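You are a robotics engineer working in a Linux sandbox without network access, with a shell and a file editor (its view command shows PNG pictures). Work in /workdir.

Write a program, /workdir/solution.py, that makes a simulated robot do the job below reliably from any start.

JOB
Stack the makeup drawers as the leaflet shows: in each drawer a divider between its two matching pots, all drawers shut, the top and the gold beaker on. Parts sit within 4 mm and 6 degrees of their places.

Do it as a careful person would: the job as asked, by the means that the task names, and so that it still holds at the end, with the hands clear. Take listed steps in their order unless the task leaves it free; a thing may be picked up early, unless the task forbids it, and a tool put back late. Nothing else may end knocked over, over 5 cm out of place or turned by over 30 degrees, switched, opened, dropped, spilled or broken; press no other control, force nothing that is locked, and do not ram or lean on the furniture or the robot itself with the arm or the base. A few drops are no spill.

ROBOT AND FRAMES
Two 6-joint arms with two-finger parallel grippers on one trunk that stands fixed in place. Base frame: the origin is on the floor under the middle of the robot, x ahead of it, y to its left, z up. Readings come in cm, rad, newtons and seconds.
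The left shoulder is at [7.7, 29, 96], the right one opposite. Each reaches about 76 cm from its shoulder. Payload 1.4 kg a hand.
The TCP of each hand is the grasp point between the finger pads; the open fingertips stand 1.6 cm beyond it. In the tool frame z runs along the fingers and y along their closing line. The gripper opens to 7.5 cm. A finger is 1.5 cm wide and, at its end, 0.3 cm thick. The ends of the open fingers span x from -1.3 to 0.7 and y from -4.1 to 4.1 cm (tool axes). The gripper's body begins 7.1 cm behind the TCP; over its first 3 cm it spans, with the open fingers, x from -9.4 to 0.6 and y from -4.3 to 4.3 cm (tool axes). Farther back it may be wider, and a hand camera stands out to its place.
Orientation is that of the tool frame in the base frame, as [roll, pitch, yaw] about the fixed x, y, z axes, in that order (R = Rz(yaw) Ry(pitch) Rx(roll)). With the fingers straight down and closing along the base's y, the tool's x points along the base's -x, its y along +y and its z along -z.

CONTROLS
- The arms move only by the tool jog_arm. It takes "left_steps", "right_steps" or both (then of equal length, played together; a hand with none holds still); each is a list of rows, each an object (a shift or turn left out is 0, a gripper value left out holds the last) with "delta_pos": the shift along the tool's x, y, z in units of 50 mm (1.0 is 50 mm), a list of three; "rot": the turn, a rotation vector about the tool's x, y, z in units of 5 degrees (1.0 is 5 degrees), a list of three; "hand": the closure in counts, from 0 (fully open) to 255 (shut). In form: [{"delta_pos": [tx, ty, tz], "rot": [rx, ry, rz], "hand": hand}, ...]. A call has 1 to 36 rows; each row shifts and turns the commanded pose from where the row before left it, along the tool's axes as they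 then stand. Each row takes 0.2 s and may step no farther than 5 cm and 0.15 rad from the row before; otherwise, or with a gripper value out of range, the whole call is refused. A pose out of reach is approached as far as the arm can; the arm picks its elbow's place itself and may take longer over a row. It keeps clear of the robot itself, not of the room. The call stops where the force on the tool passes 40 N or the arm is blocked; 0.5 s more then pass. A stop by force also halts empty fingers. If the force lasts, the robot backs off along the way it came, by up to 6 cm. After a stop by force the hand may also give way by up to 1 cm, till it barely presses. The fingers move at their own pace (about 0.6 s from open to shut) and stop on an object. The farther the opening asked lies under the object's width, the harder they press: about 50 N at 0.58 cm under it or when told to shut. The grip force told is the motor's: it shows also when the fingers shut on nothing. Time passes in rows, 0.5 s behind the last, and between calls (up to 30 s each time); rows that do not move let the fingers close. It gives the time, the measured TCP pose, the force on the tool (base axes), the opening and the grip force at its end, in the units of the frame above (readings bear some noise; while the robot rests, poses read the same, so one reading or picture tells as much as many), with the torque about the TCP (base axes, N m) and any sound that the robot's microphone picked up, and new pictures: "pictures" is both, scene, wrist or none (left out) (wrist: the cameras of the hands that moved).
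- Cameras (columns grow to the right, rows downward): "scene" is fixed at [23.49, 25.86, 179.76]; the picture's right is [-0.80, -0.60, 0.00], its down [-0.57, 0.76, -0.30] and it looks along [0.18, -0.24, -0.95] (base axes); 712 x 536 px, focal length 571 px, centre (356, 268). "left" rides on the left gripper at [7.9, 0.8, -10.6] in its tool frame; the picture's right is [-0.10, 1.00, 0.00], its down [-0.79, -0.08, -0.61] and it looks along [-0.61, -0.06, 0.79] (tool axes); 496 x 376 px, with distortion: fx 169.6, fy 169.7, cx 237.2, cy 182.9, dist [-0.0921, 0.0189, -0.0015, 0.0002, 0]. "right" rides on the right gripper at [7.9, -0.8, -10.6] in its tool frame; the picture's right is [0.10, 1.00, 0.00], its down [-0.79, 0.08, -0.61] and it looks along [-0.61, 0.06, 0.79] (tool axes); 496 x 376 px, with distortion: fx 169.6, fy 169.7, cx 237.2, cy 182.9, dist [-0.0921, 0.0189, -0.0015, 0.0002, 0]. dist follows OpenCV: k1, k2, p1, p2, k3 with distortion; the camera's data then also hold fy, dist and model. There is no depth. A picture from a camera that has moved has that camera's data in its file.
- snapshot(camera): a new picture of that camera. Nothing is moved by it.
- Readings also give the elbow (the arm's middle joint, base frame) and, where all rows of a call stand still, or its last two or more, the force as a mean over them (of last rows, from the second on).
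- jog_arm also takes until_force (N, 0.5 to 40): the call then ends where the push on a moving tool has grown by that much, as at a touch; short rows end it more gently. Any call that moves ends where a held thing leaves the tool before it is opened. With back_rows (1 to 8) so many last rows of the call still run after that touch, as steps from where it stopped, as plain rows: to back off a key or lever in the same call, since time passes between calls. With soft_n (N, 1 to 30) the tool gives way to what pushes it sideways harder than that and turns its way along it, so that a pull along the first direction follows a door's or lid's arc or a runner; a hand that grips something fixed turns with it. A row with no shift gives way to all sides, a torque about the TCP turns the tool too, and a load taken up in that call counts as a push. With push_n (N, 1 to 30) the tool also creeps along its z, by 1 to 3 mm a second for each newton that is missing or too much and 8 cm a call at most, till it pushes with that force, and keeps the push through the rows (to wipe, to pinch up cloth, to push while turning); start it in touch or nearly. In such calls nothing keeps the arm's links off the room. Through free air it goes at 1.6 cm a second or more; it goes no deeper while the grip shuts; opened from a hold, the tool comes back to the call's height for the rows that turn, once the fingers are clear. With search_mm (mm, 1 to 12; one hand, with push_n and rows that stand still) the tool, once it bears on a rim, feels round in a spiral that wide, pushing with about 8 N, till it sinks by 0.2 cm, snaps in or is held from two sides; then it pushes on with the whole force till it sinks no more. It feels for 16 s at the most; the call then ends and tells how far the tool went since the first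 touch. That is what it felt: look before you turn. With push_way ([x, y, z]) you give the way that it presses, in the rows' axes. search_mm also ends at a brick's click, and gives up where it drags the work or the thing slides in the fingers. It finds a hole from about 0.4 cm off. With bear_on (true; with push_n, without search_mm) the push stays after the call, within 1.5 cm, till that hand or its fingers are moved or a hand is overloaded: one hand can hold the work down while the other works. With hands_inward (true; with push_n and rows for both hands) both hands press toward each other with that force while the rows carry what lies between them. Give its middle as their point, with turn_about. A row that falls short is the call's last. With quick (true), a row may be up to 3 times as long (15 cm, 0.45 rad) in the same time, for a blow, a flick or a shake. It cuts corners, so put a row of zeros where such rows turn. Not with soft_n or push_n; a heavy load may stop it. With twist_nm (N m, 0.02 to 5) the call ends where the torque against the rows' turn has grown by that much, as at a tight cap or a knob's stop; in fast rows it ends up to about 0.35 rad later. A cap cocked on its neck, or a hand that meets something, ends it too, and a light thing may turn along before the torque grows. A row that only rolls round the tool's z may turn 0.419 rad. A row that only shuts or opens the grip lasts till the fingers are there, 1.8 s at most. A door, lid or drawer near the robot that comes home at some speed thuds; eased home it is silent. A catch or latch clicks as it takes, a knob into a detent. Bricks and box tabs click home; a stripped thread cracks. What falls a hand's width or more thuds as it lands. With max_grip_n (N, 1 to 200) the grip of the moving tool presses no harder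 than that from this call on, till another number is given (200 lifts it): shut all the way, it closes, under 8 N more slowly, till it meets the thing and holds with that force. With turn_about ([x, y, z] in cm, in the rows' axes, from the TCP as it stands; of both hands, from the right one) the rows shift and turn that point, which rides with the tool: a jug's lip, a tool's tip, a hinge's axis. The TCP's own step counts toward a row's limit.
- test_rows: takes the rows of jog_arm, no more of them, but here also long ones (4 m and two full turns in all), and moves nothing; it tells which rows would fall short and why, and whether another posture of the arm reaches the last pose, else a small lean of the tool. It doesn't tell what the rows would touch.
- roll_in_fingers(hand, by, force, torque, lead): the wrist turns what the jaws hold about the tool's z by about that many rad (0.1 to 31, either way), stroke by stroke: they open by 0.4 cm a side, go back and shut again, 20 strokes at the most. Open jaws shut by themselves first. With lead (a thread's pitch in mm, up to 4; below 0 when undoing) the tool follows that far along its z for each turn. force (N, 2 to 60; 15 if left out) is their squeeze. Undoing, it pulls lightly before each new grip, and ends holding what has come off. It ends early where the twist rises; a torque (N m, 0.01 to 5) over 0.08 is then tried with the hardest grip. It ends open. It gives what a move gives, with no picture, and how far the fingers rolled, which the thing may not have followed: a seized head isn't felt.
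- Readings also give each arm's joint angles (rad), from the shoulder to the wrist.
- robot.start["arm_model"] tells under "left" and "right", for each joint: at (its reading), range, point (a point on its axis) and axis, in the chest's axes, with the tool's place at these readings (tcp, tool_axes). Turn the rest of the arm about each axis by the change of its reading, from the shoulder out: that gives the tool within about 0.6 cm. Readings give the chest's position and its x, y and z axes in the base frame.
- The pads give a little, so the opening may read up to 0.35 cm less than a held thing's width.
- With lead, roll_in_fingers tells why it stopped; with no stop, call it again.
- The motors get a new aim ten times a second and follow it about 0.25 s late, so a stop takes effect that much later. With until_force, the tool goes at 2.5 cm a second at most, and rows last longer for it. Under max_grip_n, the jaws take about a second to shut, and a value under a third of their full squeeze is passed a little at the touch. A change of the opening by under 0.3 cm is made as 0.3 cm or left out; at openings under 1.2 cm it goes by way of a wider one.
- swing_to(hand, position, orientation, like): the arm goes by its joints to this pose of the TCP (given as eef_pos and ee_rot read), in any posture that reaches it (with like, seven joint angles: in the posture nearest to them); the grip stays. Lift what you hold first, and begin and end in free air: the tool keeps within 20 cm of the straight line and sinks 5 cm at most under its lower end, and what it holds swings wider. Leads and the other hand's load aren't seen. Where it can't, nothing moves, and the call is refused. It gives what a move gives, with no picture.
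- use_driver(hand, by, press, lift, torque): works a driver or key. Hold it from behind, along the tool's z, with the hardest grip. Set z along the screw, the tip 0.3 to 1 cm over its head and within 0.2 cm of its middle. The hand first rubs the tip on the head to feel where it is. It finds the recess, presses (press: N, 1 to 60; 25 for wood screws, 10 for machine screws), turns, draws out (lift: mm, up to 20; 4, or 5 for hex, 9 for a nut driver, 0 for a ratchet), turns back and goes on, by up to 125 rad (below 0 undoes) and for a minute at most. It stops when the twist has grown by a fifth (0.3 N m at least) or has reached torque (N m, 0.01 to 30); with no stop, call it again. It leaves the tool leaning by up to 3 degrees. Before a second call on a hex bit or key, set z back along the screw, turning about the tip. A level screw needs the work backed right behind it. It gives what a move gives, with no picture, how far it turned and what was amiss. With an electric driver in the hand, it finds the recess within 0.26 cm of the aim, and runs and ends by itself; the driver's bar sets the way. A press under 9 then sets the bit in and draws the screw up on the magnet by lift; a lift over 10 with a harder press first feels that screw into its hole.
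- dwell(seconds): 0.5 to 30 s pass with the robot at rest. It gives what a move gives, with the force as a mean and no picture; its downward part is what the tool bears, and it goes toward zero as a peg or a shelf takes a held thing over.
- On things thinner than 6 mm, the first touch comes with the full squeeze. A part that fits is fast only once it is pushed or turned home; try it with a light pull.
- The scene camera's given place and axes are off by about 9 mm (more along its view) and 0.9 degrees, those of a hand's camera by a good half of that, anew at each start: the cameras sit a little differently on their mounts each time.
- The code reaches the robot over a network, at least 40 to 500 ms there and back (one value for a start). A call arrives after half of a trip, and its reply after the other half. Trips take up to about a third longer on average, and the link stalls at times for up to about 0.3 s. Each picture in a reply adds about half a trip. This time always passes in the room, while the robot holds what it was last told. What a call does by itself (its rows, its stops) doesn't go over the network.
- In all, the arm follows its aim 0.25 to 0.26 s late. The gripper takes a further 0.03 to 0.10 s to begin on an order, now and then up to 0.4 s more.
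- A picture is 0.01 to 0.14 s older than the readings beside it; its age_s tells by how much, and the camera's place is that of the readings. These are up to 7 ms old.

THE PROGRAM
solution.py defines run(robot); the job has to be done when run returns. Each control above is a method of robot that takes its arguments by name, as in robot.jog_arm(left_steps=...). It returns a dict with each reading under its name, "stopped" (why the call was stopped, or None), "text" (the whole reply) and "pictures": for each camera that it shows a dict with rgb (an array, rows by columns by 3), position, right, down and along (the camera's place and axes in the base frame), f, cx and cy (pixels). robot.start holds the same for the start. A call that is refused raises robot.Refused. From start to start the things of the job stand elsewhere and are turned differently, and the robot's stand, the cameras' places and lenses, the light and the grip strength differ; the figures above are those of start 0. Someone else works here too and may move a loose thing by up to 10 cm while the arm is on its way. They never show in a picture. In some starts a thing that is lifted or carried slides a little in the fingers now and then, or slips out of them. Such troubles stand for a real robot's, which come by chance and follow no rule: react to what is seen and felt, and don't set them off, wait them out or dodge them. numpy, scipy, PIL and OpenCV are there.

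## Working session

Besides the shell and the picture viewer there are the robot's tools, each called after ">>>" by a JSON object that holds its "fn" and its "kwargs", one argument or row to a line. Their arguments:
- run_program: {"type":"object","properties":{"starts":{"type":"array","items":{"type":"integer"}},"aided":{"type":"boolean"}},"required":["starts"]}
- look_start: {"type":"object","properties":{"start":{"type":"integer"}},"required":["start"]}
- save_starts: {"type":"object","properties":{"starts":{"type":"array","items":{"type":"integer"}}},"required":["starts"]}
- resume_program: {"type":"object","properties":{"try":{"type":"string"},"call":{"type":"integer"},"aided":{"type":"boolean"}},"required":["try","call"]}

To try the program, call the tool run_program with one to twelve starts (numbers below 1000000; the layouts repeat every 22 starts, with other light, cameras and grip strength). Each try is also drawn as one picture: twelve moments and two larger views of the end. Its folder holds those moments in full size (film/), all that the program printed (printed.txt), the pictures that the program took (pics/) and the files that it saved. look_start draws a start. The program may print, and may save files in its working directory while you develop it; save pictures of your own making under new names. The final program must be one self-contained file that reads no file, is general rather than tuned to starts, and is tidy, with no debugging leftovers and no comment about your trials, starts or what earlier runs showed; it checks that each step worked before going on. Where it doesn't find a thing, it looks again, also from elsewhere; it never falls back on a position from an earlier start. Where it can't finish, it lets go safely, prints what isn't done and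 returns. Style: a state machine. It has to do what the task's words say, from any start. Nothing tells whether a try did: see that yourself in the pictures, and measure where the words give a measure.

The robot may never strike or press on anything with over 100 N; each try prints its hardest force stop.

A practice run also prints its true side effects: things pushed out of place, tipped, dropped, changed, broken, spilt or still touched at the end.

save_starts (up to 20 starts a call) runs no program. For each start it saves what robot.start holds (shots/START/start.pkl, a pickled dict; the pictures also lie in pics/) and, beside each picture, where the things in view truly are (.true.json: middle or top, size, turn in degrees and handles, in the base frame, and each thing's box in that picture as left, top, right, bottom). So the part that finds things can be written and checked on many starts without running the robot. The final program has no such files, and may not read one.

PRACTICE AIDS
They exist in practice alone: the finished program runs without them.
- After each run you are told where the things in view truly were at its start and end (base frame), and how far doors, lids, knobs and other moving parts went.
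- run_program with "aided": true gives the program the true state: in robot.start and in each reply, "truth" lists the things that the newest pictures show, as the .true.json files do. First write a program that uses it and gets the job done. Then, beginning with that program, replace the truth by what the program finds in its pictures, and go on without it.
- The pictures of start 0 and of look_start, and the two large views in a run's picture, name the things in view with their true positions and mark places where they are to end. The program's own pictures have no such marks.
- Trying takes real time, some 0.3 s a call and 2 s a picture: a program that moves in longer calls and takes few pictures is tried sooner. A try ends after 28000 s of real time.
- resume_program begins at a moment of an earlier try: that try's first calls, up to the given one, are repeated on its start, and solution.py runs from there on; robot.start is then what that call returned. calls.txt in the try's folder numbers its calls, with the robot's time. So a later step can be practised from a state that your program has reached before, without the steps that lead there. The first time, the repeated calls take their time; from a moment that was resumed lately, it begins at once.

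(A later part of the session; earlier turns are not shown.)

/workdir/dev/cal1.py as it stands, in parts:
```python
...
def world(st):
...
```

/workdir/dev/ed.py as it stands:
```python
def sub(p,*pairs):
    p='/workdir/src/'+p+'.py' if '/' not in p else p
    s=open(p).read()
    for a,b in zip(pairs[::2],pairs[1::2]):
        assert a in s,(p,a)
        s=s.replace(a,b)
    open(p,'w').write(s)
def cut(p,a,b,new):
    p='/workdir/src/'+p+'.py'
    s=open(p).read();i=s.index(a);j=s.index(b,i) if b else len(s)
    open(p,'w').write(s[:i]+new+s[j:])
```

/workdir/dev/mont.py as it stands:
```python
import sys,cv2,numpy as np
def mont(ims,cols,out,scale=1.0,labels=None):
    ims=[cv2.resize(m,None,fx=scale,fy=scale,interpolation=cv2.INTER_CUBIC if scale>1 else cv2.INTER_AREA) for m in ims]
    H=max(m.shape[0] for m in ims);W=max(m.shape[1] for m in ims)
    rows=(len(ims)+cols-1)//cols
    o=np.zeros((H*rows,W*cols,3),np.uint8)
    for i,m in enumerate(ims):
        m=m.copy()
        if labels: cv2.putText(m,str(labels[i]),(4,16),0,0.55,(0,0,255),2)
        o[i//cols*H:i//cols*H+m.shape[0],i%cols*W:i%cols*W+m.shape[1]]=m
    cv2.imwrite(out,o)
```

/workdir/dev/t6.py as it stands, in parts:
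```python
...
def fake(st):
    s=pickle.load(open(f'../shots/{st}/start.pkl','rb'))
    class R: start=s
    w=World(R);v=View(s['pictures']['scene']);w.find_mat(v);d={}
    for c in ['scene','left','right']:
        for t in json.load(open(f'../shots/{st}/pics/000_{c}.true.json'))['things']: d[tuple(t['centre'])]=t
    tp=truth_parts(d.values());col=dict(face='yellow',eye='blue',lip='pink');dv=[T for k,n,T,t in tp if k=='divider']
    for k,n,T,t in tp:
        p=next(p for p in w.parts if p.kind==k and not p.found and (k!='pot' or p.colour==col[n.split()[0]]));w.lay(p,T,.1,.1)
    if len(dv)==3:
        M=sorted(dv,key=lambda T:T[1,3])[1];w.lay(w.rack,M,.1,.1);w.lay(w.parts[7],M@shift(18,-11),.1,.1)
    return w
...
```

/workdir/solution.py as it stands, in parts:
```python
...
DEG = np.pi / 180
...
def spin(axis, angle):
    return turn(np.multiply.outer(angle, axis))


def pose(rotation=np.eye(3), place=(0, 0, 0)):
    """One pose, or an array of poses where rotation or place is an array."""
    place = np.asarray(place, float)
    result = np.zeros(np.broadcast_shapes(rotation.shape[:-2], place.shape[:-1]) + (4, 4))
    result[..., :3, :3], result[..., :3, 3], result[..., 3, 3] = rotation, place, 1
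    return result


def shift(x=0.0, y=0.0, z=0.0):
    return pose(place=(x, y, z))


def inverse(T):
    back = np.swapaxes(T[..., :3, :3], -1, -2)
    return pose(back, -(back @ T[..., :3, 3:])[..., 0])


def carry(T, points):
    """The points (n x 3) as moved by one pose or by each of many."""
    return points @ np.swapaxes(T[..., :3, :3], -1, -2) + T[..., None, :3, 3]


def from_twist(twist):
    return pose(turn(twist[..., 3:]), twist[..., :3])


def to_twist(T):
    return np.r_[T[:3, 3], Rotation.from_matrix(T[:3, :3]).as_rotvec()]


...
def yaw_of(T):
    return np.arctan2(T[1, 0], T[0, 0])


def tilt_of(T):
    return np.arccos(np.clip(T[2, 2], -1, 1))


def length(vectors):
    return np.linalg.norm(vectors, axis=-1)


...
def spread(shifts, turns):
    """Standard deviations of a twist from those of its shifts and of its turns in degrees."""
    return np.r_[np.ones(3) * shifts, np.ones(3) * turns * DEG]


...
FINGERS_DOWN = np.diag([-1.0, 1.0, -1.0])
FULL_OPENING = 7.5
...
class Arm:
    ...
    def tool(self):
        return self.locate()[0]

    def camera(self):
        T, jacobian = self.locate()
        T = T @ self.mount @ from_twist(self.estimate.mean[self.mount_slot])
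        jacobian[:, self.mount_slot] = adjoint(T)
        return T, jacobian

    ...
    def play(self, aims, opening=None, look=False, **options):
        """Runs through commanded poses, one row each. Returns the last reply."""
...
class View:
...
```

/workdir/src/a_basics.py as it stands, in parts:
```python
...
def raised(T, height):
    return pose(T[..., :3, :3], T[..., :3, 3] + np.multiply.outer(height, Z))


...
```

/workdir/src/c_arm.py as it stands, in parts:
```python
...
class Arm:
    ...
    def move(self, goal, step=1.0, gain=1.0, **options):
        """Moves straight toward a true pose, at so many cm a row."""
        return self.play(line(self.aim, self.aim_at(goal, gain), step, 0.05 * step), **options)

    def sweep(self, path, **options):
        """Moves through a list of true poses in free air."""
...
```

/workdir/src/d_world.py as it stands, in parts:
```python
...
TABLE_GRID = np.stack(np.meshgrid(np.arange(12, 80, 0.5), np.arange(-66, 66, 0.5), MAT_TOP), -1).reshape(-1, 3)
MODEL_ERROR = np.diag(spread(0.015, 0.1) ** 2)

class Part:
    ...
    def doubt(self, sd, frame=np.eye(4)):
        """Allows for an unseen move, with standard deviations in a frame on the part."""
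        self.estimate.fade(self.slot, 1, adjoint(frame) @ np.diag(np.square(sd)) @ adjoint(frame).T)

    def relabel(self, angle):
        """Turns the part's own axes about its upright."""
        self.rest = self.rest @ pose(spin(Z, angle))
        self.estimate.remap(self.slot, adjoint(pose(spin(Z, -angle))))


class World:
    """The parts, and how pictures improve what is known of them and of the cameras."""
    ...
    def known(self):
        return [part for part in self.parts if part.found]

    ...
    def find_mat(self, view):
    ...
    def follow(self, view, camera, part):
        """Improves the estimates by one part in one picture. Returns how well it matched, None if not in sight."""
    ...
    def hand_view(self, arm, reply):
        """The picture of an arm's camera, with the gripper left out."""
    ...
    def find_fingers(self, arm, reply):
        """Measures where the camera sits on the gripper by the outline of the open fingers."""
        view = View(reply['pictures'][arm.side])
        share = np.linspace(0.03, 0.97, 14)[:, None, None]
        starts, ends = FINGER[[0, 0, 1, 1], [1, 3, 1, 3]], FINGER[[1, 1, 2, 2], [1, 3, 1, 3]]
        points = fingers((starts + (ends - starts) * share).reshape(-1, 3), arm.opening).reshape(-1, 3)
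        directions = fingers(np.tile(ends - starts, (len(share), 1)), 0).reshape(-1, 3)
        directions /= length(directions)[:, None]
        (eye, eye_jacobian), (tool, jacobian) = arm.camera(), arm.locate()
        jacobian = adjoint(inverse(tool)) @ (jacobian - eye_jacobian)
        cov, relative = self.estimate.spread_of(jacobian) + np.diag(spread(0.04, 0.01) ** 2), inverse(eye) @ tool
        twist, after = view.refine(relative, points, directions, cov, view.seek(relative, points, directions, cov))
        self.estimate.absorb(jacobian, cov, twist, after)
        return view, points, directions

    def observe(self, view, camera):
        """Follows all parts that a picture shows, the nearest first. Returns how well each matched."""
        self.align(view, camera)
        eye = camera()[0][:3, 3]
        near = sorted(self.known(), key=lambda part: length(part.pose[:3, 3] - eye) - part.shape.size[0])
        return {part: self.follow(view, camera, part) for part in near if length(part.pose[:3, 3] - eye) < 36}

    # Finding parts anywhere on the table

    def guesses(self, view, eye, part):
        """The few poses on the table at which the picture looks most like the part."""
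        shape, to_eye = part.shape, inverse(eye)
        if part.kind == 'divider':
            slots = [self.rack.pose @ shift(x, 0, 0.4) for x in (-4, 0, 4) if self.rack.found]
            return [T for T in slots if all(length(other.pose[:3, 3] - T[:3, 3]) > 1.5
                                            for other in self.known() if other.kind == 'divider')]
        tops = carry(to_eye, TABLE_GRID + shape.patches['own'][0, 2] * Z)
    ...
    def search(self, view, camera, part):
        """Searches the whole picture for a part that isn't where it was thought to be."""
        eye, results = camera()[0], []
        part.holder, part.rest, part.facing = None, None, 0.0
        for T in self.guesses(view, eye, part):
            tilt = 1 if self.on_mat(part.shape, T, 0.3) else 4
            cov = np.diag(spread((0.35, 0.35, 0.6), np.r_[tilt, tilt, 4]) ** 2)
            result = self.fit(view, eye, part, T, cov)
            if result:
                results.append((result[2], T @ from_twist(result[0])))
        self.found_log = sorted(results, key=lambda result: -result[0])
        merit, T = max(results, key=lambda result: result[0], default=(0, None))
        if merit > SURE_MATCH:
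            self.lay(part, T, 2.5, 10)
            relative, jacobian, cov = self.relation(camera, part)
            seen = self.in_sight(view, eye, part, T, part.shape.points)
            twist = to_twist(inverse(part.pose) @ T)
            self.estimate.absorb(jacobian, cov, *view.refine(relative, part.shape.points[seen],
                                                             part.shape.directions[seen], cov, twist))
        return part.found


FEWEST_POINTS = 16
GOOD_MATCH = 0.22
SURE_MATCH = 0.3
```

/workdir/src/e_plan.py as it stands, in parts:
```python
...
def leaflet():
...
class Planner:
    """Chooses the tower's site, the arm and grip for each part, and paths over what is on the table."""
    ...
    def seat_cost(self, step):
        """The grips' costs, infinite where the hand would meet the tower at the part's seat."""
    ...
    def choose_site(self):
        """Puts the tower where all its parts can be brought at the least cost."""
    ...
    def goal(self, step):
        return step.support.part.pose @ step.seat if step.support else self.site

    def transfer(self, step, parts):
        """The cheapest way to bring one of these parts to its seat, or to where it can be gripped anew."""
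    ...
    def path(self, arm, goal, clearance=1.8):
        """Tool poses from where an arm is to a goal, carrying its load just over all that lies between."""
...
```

```bash
cd /workdir
python - <<'E'
exec(open('/workdir/dev/ed.py').read())
sub('d_world',"    # Finding parts anywhere on the table\n",'''    def look(self, arm, reply):
        """Takes in the picture that came with a move. Returns it, and how well each part matched."""
        view, held = self.hand_view(arm, reply), arm.held
        if held:
            held.doubt(SLIDE, inverse(held.relative))
        merits = self.observe(view, arm.camera)
        if held and (merits[held] or 0) < SURE_MATCH:
            held.doubt(10 * SLIDE, inverse(held.relative))
            merits[held] = self.follow(view, arm.camera, held)
        return view, merits

    # Finding parts anywhere on the table
''',"MODEL_ERROR =","SLIDE = spread((0.05, 0.01, 0.05), np.array([0.1, 0.6, 0.1]))\nFEWEST_POINTS = 16\nGOOD_MATCH = 0.22\nSURE_MATCH = 0.3\nMODEL_ERROR =","""

FEWEST_POINTS = 16
GOOD_MATCH = 0.22
SURE_MATCH = 0.3
""","","        return view, points, directions\n","","        self.found_log = sorted(results, key=lambda result: -result[0])\n","")
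E
cat > src/f_job.py <<'E'

# ---------------------------------------------------------------------------------- the job

LOOKOUTS = ((36, 32, 93, 0), (44, 12, 92, -25), (50, 30, 91, 0), (30, 8, 93, -50), (40, 46, 92, 20))


def looking_from(arm, x, y, z, yaw, tilt=12):
    """A tool pose on the arm's own side of the table, given as for the left arm."""
    side = np.sign(arm.linkage.foot[1])
    return pose(spin(Z, side * yaw * DEG) @ spin(Y, -tilt * DEG) @ FINGERS_DOWN, (x, side * y, z))


class Job:
    """The state machine. Each state is a method that returns the next one."""

    def __init__(self, robot):
        self.robot, self.world, self.steps = robot, World(robot), leaflet()
        self.planner = Planner(self.world, self.steps)
        self.step = self.plan = self.busy = None
        self.setbacks = 0

    def run(self, state):
        while state:
            state = state()

    # Moves that end with a look

    def travel(self, arm, goal, **options):
        if self.busy not in (None, arm):
            self.park(self.busy)
        self.busy = arm
        return self.world.look(arm, arm.sweep(self.planner.path(arm, goal), look=True, **options))

    def adjust(self, arm, goal, **options):
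        return self.world.look(arm, arm.move(goal, look=True, **options))

    def park(self, arm, **options):
        self.busy = None
        return arm.sweep(self.planner.path(arm, looking_from(arm, 20, 37, 96, 25), 4), **options)

    def missing(self):
        return [part for part in self.world.parts if not part.found]

    def search_scene(self):
        view = View(self.robot.snapshot(camera='scene')['pictures']['scene'])
        if self.world.mat_rays is None:
            self.world.find_mat(view)
        for part in self.missing():
            self.world.search(view, self.world.scene_camera, part)

    def search_from(self, arm, lookout):
        view, merits = self.travel(arm, looking_from(arm, *lookout), opening=FULL_OPENING)
        for part, merit in merits.items():
            if merit is not None and merit < GOOD_MATCH and not part.holder:
                part.rest = None
        for part in self.missing():
            self.world.search(view, arm.camera, part)

    # States

    def survey(self):
        for arm in self.world.arms:
            self.world.find_fingers(arm, self.robot.start)
            self.world.find_fingers(arm, self.park(arm, opening=FULL_OPENING, look=True))
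        self.search_scene()
        for lookouts in (LOOKOUTS[:2], LOOKOUTS[2:]):
            for arm, lookout in itertools.product(self.world.arms, lookouts):
                self.search_from(arm, lookout)
            if not self.missing():
                return self.next_step if self.planner.choose_site() else self.give_up
        return self.give_up

    def next_step(self):
        self.step = next((step for step in self.steps if not step.done), None)
        self.setbacks = 0
        return self.choose_grip if self.step else self.finish

    def choose_grip(self):
        step, taken = self.step, [step.part for step in self.steps if step.done]
        parts = [step.part] if step.part else [part for part in self.world.known() if part not in taken
                                               and (part.kind, part.colour) == (step.kind, step.colour)]
        self.plan = self.planner.transfer(step, parts) if parts else None
        if not self.plan or self.setbacks > 5:
            return self.give_up
        self.plan.part.relabel(self.plan.relabel)
        return self.approach

    def approach(self):
        arm, part, grip = self.plan.arm, self.plan.part, self.plan.grip
        expected, opening = part.pose, self.planner.opening(part, self.plan.width)
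        part.doubt(spread((0.3, 0.3, 0), np.array([0, 0, 2])))
        _, merits = self.travel(arm, raised(expected @ grip, PICK_LIFT), opening=opening)
        for attempt in range(5):
            if (merits.get(part) or 0) < GOOD_MATCH:
                return self.give_up
            if length(to_twist(inverse(expected) @ part.pose) / spread(1.5, 10)) > 1:
                return self.choose_grip
            above = raised(part.pose @ grip, 3.6)
            if attempt and length(to_twist(inverse(above) @ arm.tool) / spread((0.25, 0.2, 0.5), 2)) < 1:
                break
            _, merits = self.adjust(arm, above, gain=0.8 if attempt else 1)
        return self.grasp

    def grasp(self):
        arm, part, grip = self.plan.arm, self.plan.part, self.plan.grip
        for attempt in range(4):
            self.adjust(arm, part.pose @ grip, step=0.6, gain=0.8 if attempt else 0.95)
            error = to_twist(inverse(arm.tool) @ part.pose @ grip)
            if length(error / spread((0.25, 0.15, 0.25), 2)) < 1:
                break
        arm.play([arm.aim], opening=0, max_grip_n=self.plan.squeeze)
        if not self.plan.width - 0.45 < arm.opening < self.plan.width + 0.3:
            return self.give_up
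        in_hand = from_twist(error * (1, 0, 1, 0, 1, 0)) @ inverse(grip)
        part.put(arm.tool @ in_hand, np.zeros(6), arm)
        part.doubt(spread((0.1, 0.07, 0.1), np.array([1, 1, 1])), grip)
        arm.held, self.step.part = part, part
        self.adjust(arm, raised(arm.tool, 2.5), step=0.6)
        return self.bring

    def target(self):
        return self.planner.goal(self.step) if self.plan.spot is None else self.plan.spot

    def tool_for(self, height):
        """The tool pose that holds the part at a height above its target."""
        return self.target() @ shift(z=height) @ inverse(self.plan.part.relative)

    def misplacement(self):
        """How far the corners of the part's foot are beside their places, and how high above them."""
        foot = self.plan.part.shape.foot * (0.5 if self.plan.part.shape.turns > 2 else 1)
        offsets = carry(inverse(self.target()) @ self.plan.part.pose, foot) - foot
        return length(offsets[:, :2]).max(), offsets[:, 2]

    def bring(self):
        self.travel(self.plan.arm, self.tool_for(self.step.hover if self.plan.spot is None else 2))
        return self.line_up

    def line_up(self):
        arm = self.plan.arm
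        free = self.plan.spot is not None or not self.step.support
        height = (0 if free else self.step.mouth) + 0.7
        for attempt in range(10):
            self.adjust(arm, self.tool_for(height), step=0.5, gain=0.75 if attempt else 0.9)
            beside, above = self.misplacement()
            if beside < (0.4 if free else 0.07 + 0.006 * attempt) and np.ptp(above) < 0.25:
                break
        return self.lower

    def lower(self):
        arm = self.plan.arm
        free = self.plan.spot is not None or not self.step.support
        mouth = 0 if free else self.step.mouth
        for height in ([mouth - 0.9] if mouth > 1.5 else []) + [-0.1]:
            for attempt in range(4):
                self.adjust(arm, self.tool_for(height), step=0.2, gain=1)
                if self.misplacement()[1].max() < height + 0.3:
                    break
            else:
                self.setbacks += 1
                if self.setbacks < 3:
                    self.adjust(arm, self.tool_for(mouth + 1.2), step=0.4)
                    return self.line_up
        return self.release

    def release(self):
        arm, part = self.plan.arm, self.plan.part
        in_tower = self.plan.spot is None and self.step.support
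        arm.play([arm.aim], opening=self.plan.width + 1.1)
        arm.held = None
        part.put(part.pose, spread(0.12, 1.2), self.world.base if in_tower else None)
        self.adjust(arm, raised(arm.tool, 4), step=0.5)
        return self.check

    def check(self):
        if self.plan.spot is not None:
            return self.choose_grip
        self.step.done = True
        return self.next_step

    def finish(self):
        if self.busy:
            self.park(self.busy)
        for step in self.steps:
            if not step.done:
                print('Not done:', step)

    def give_up(self):
        return self.finish


def run(robot):
    job = Job(robot)
    job.run(job.survey)
E
cat > dev/harness.py <<'E'

# ======== development only
import pickle, traceback, os, time as _time
np.set_printoptions(precision=2, suppress=True, linewidth=220)
class Rec:
    def __init__(s, robot): s.r = robot; s.start = robot.start; s.Refused = robot.Refused; s.n = 0; s.pics = 0; s.last = robot.start; s.calls = []
    def __getattr__(s, name):
        if name.startswith('__'): raise AttributeError(name)
        def call(**k):
            r = getattr(s.r, name)(**k); s.n += 1; s.last = r
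            s.calls.append((s.n, name, k, {a: b for a, b in r.items() if a not in ('pictures', 'text', 'truth')}))
            if r.get('stopped'): LOG('   STOPPED', r['stopped'])
            if r.get('sound') or 'sound' in r.get('text', '') or 'heard' in r.get('text', ''): LOG('   SOUND', [l for l in r['text'].split('\n') if 'sound' in l or 'heard' in l])
            return r
        return call
_out = None; JOB = None; REC = None; TRACE = []
def LOG(*a): print(*a, file=_out, flush=True)
def _truth(reply):
    H = dict(base=3.3, frame=2.7, top=1.9, drawer=1.8, divider=1.55, pot=1.35); o = []
    for t in reply.get('truth', []):
        k = t['name'].split()[-1]
        if k in H: o.append((k, pose(spin(Z, t['yaw'] * DEG), t['centre']) @ shift(0, .8 * (k == 'drawer'), -H[k]), t['tilt']))
    return o
def _snap(tag, view, eye, reply, cam):
    cv2.imwrite(f'v{REC.n:04d}.jpg', reply['pictures'][cam]['rgb'][..., ::-1], [1, 97])
    TRACE.append(dict(n=REC.n, tag=tag, eye=eye, pic={k: v for k, v in reply['pictures'][cam].items() if k != 'rgb'}, covered=np.packbits(view.covered), truth=reply.get('truth'),
                      parts=[(p.kind, p.colour, p.pose, isinstance(p.holder, Arm)) for p in JOB.world.known()]))
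_look = World.look
def look(self, arm, reply):
    view, m = _look(self, arm, reply); j = JOB; s = f"  #{REC.n} t{reply['t']:.0f} {arm.side[0]} w{arm.opening:.2f} F{np.round(reply[arm.side + '_contact_force']).astype(int)} off{arm.reading[:3, 3] - arm.aim[:3, 3]}"
    f = lambda T: f"{to_twist(T)[:3]}{(to_twist(T)[3:] / DEG).round(1)}"
    try:
        p = j.plan.part
        if STATE in ('approach', 'grasp') and not arm.held: s += ' tool@grip ' + f(inverse(p.pose) @ arm.tool @ inverse(j.plan.grip) if 0 else inverse(p.pose @ shift(*j.plan.grip[:3, 3])) @ arm.tool @ inverse(pose(j.plan.grip[:3, :3])))
        elif STATE != 'survey':
            s += ' part@goal ' + f(inverse(j.target()) @ p.pose)
            if arm.held: s += ' hand ' + f(p.relative @ j.plan.grip)
            tr = _truth(reply)
            if tr and j.step.support and j.plan.spot is None:
                near = lambda q: min([t for t in tr if t[0] == q.kind], key=lambda t: length(t[1][:3, 3] - q.pose[:3, 3] - ZOFF[0]))
                a, b = near(p), near(j.step.support.part); ZOFF[0] = b[1][:3, 3] - j.step.support.part.pose[:3, 3]; E = inverse(b[1] @ j.step.seat) @ a[1]
                s += f" TRUE {E[:3, 3]} {(yaw_of(E) / DEG + 90) % 180 - 90:.0f} t{a[2]}"
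    except Exception: pass
    LOG(s, '|', ' '.join(f'{q.kind[:2]}{"*" * (j.plan is not None and q is j.plan.part)}{x * 100:.0f}' for q, x in m.items() if x is not None))
    _snap(STATE, view, arm.camera()[0], reply, arm.side)
    return view, m
World.look = look; ZOFF = [np.zeros(3)]
def _save(name, state):
    JOB.robot = JOB.world.robot = None
    for a in JOB.world.arms: a.robot = None
    pickle.dump((JOB, state, REC.n), open(name, 'wb')); _attach()
def _attach():
    JOB.robot = JOB.world.robot = REC
    for a in JOB.world.arms: a.robot = REC
def run(robot):
    global _out, JOB, REC, STATE
    _out = open('log.txt', 'w'); REC = Rec(robot)
    import sys, types
    mod = sys.modules.setdefault('sol', types.ModuleType('sol'))
    for k, v in list(globals().items()):
        if isinstance(v, type) and v.__module__ == Job.__module__ and v is not Job: v.__module__ = 'sol'; setattr(mod, k, v)
    Job.__module__ = 'sol'; mod.Job = Job
    if RESUME:
        JOB, name, REC.n = pickle.load(open(RESUME, 'rb')); _attach(); state = getattr(JOB, name)
        for p in JOB.world.parts: p.shape = SHAPES[p.kind]
        for a, b in zip(JOB.steps, leaflet()): a.seat, a.mouth, a.in_tower = b.seat, b.mouth, b.in_tower
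        JOB.planner.seat_costs = {s: JOB.planner.seat_cost(s) for s in JOB.steps}
    else:
        JOB = Job(REC); state = JOB.survey
    def traced(name, method):
        def wrapper(self):
            global STATE
            STATE = name
            if name == 'next_step':
                done = sum(s.done for s in self.steps); _save(f'state{done:02d}_{REC.n}.pkl', name)
                if done >= STOP_AFTER: raise KeyboardInterrupt
            extra = ''
            if name == 'approach':
                p = self.plan; extra = f"{self.step} {p.arm.side} at {p.part.pose[:3, 3]} yaw {yaw_of(p.part.pose) / DEG:.0f} grip {p.grip[:3, 3]} tilt {tilt_of(p.grip @ pose(FINGERS_DOWN)) / DEG:.0f} cost {p.cost:.1f} spot {None if p.spot is None else (p.spot[:2, 3], round(yaw_of(p.spot) / DEG))}"
            LOG(name, extra)
            return method(self)
        return wrapper
    names = list(vars(Job)); helpers = ('target', 'tool_for', 'misplacement')
    import inspect
    for name in names[names.index('survey'):]:
        m = vars(Job)[name]
        if inspect.isfunction(m) and name not in helpers and m.__code__.co_argcount == 1: setattr(Job, name, traced(name, m))
    state = getattr(JOB, state.__name__); t0 = _time.process_time()
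    try: JOB.run(state)
    except KeyboardInterrupt: pass
    except Exception: LOG(traceback.format_exc()); print('CRASH', traceback.format_exc()[-300:])
    LOG('end cpu', round(_time.process_time() - t0), 'site', JOB.planner.site is not None and (JOB.planner.site[:2, 3], round(yaw_of(JOB.planner.site) / DEG)))
    pickle.dump((TRACE, REC.calls), open('trace.pkl', 'wb'))
E
cat > dev/build.sh <<'E'
#!/bin/bash
# build.sh            -> final program;  build.sh dev [stop_after] [state.pkl] -> with the logging harness
cd /workdir; cat src/*.py > solution.py
if [ "$1" = dev ]; then cat dev/harness.py >> solution.py; echo "STOP_AFTER = ${2:-99}; RESUME = '${3}'" >> solution.py; fi
python -c "import solution"
E
chmod +x dev/build.sh; dev/build.sh dev 6; df -h /workdir | tail -1
```

```text
/dev/vda        252G  2.0G   80G   3% /
```

>>> {"fn": "run_program", "kwargs": {
  "starts": [110,129],
  "aided": true
}}

```text
start 110: the program ran to its end; ended at 98 s after 17 calls; force stops 0; side effects: none; picture: runs/009_start110/film.png
truly, at the start (base frame, cm): drawer tower base middle [54.3, 0.4, 78.1], turned 161.0 degrees; makeup drawer middle [50.3, 34.3, 76.6], turned -91.0 degrees; drawer divider middle [53.8, -18.3, 76.7], turned -91.0 degrees; face balm pot middle [37.8, -17.0, 76.1], turned -91.0 degrees; face balm pot middle [45.8, -22.5, 76.1], turned -1.0 degrees; stacking frame middle [63.4, 16.6, 77.5], turned -91.0 degrees; makeup drawer middle [50.9, 16.8, 76.6], turned -91.0 degrees; drawer divider middle [53.7, -22.3, 76.7], turned -91.0 degrees; eye shadow pot middle [37.6, -31.0, 76.1], turned -91.0 degrees; eye shadow pot middle [44.8, -17.1, 76.1], turned -91.0 degrees; stacking frame middle [30.4, 17.6, 77.2], turned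 -66.0 degrees; makeup drawer middle [38.5, 34.5, 76.6], turned -91.0 degrees; drawer divider middle [53.7, -26.3, 76.7], turned -91.0 degrees; lip balm pot middle [37.7, -24.0, 76.1], turned -91.0 degrees; lip balm pot middle [44.6, -31.1, 76.1], turned -91.0 degrees; tower top middle [63.6, 34.1, 76.7], turned -91.0 degrees
truly, at the end (base frame, cm): drawer tower base middle [54.3, 0.4, 78.1], turned 161.0 degrees; makeup drawer middle [50.3, 34.3, 76.6], turned -91.0 degrees; drawer divider middle [53.8, -18.3, 76.7], turned -91.0 degrees; face balm pot middle [37.8, -17.0, 76.1], turned -91.0 degrees; face balm pot middle [45.8, -22.5, 76.1], turned -1.0 degrees; stacking frame middle [63.4, 16.6, 77.5], turned -91.0 degrees; makeup drawer middle [50.9, 16.8, 76.6], turned -91.0 degrees; drawer divider middle [53.7, -22.3, 76.7], turned -91.0 degrees; eye shadow pot middle [37.6, -31.0, 76.1], turned -91.0 degrees; eye shadow pot middle [44.8, -17.1, 76.1], turned -91.0 degrees; stacking frame middle [30.4, 17.6, 77.2], turned -66.0 degrees; makeup drawer middle [38.5, 34.5, 76.6], turned -91.0 degrees; drawer divider middle [53.7, -26.3, 76.7], turned -91.0 degrees; lip balm pot middle [37.7, -24.0, 76.1], turned -91.0 degrees; lip balm pot middle [44.6, -31.1, 76.1], turned -91.0 degrees; tower top middle [63.6, 34.1, 76.7], turned -91.0 degrees
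Not done: wood base at 0 cm
Not done: yellow drawer at 2 cm
Not done: white divider at 2 cm
Not done: yellow pot at 2 cm
Not done: yellow pot at 2 cm
Not done: wood frame at 6 cm
Not done: blue drawer at 6 cm
Not done: white divider at 6 cm
Not done: blue pot at 6 cm
Not done: blue pot at 6 cm
Not done: wood frame at 10 cm
Not done: pink drawer at 11 cm
Not done: white divider at 11 cm
Not done: pink pot at 11 cm
Not done: pink pot at 11 cm
Not done: wood top at 15 cm
Not done: gold beaker at 16 cm

start 129: the program ran to its end; ended at 237 s after 87 calls; force stops 0; side effects: tower drawer is still touched; picture: runs/009_start129/film.png
truly, at the start (base frame, cm): drawer tower base middle [52.1, 1.2, 78.1], turned -6.0 degrees; makeup drawer middle [52.0, 33.9, 76.6], turned -91.0 degrees; drawer divider middle [55.7, -18.6, 76.7], turned -91.0 degrees; face balm pot middle [39.7, -17.4, 76.1], turned -91.0 degrees; face balm pot middle [48.2, -24.1, 76.1], turned -149.0 degrees; stacking frame middle [65.1, 16.3, 77.5], turned -91.0 degrees; makeup drawer middle [52.6, 16.4, 76.6], turned -91.0 degrees; drawer divider middle [55.6, -22.6, 76.7], turned -91.0 degrees; eye shadow pot middle [39.5, -31.4, 76.1], turned -91.0 degrees; eye shadow pot middle [46.7, -17.5, 76.1], turned -91.0 degrees; stacking frame middle [38.7, 18.1, 77.5], turned 9.0 degrees; makeup drawer middle [40.2, 34.1, 76.6], turned -91.0 degrees; drawer divider middle [55.6, -26.6, 76.7], turned -91.0 degrees; lip balm pot middle [39.6, -24.4, 76.1], turned -91.0 degrees; lip balm pot middle [47.4, -30.9, 76.1], turned 167.0 degrees; tower top middle [65.3, 33.8, 76.7], turned -91.0 degrees
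truly, at the end (base frame, cm): drawer tower base middle [43.3, -1.5, 78.1], turned -105.0 degrees; makeup drawer middle [42.3, -1.2, 82.3], turned -105.0 degrees; drawer divider middle [55.7, -18.6, 76.7], turned -91.0 degrees; face balm pot middle [39.7, -17.4, 76.1], turned -91.0 degrees; face balm pot middle [48.2, -24.1, 76.1], turned -149.0 degrees; stacking frame middle [65.1, 16.3, 77.5], turned -91.0 degrees; makeup drawer middle [52.6, 16.4, 76.6], turned -91.0 degrees; drawer divider middle [55.6, -22.6, 76.7], turned -91.0 degrees; eye shadow pot middle [39.5, -31.4, 76.1], turned -91.0 degrees; eye shadow pot middle [46.7, -17.5, 76.1], turned -91.0 degrees; stacking frame middle [38.7, 18.1, 77.5], turned 9.0 degrees; makeup drawer middle [40.2, 34.1, 76.6], turned -91.0 degrees; drawer divider middle [55.6, -26.6, 76.7], turned -91.0 degrees; lip balm pot middle [39.6, -24.4, 76.1], turned -91.0 degrees; lip balm pot middle [47.4, -30.9, 76.1], turned 167.0 degrees; tower top middle [65.3, 33.8, 76.7], turned -91.0 degrees
CRASH 0.05 * step), **options)
           ~~~~~~~~~^^^^^^^^^^^^^^^^^^^^^^^^^^^^^^^^^^^^^^^^^^^^^^^^^^^^^^^^^^^^^^^^^^^^^^^
  File "solution.py", line 635, in play
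    raise Stopped(reply['stopped'])
sol.Stopped: stopped in row 1 (left hand): the arm was blocked; the commanded pose is now the measured one
```

```bash
cd /workdir; ls; ls runs | tail; wc -l src/*.py dev/*.py; echo; cat runs/009_start110/log.txt | head -50; cat runs/009_start110/printed.txt | head -30
```

```text
dev
pics
runs
shots
solution.py
src
start0
tmp
008_start113
008_start114
008_start115
008_start116
008_start117
008_start118
008_start119
008_start120
009_start110
009_start129
   145 src/a_basics.py
   144 src/b_shapes.py
   165 src/b_view.py
   200 src/c_arm.py
   286 src/d_world.py
   248 src/e_plan.py
   193 src/f_job.py
    47 dev/cal1.py
    44 dev/cal2.py
    27 dev/cal3.py
    14 dev/cal4.py
    40 dev/cal5.py
    18 dev/d1.py
    30 dev/e1.py
    22 dev/e2.py
    23 dev/e3.py
    17 dev/e4.py
    11 dev/ed.py
    60 dev/exlib.py
    16 dev/fin1.py
    16 dev/fin2.py
   137 dev/geo.py
    93 dev/harness.py
    50 dev/kin.py
    26 dev/lib.py
    21 dev/m1.py
    34 dev/m2.py
    11 dev/mont.py
    31 dev/pl.py
    20 dev/t1.py
    14 dev/t2.py
    22 dev/t3.py
    19 dev/t4.py
    18 dev/t5.py
    29 dev/t6.py
     7 dev/v.py
  2298 total

survey 
  #4 t21 l w7.50 F[-2 -1  0] off[-0.28  0.12  0.06] | fr61 dr50
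  #5 t26 l w7.50 F[-3  2 -1] off[0.   0.15 0.17] | fr55 dr50 ba51 dr54
  #7 t37 r w7.50 F[-1  0  0] off[-0.11 -0.08  0.12] | po59 po61 be63 po65 po65 po56
  #8 t43 r w7.50 F[-1 -1 -1] off[-0.05 -0.11  0.12] | po73 po62 po64 ra31 po67
  #10 t55 l w7.50 F[-4  0 -1] off[-0.04  0.17  0.04] | dr54 dr61 dr55 to52
  #11 t61 l w7.50 F[ 2 -1  0] off[ 0.03  0.12 -0.11] | fr53
  #12 t68 l w7.50 F[-1  0  0] off[-0.12 -0.05  0.13] | dr56 dr57
  #14 t79 r w7.50 F[-2  0  0] off[-0.1  -0.02  0.2 ] | ra36 po60 be64 po58 po68
  #15 t85 r w7.50 F[2 1 0] off[ 0.16 -0.06 -0.03] | po62 po69 po70 po65
  #16 t92 r w7.50 F[-2  1 -2] off[-0.08  0.12  0.01] | be68 po65 po68 po66
give_up 
finish 
end cpu 8 site False
Not done: wood base at 0 cm
Not done: yellow drawer at 2 cm
Not done: white divider at 2 cm
Not done: yellow pot at 2 cm
Not done: yellow pot at 2 cm
Not done: wood frame at 6 cm
Not done: blue drawer at 6 cm
Not done: white divider at 6 cm
Not done: blue pot at 6 cm
Not done: blue pot at 6 cm
Not done: wood frame at 10 cm
Not done: pink drawer at 11 cm
Not done: white divider at 11 cm
Not done: pink pot at 11 cm
Not done: pink pot at 11 cm
Not done: wood top at 15 cm
Not done: gold beaker at 16 cm
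```

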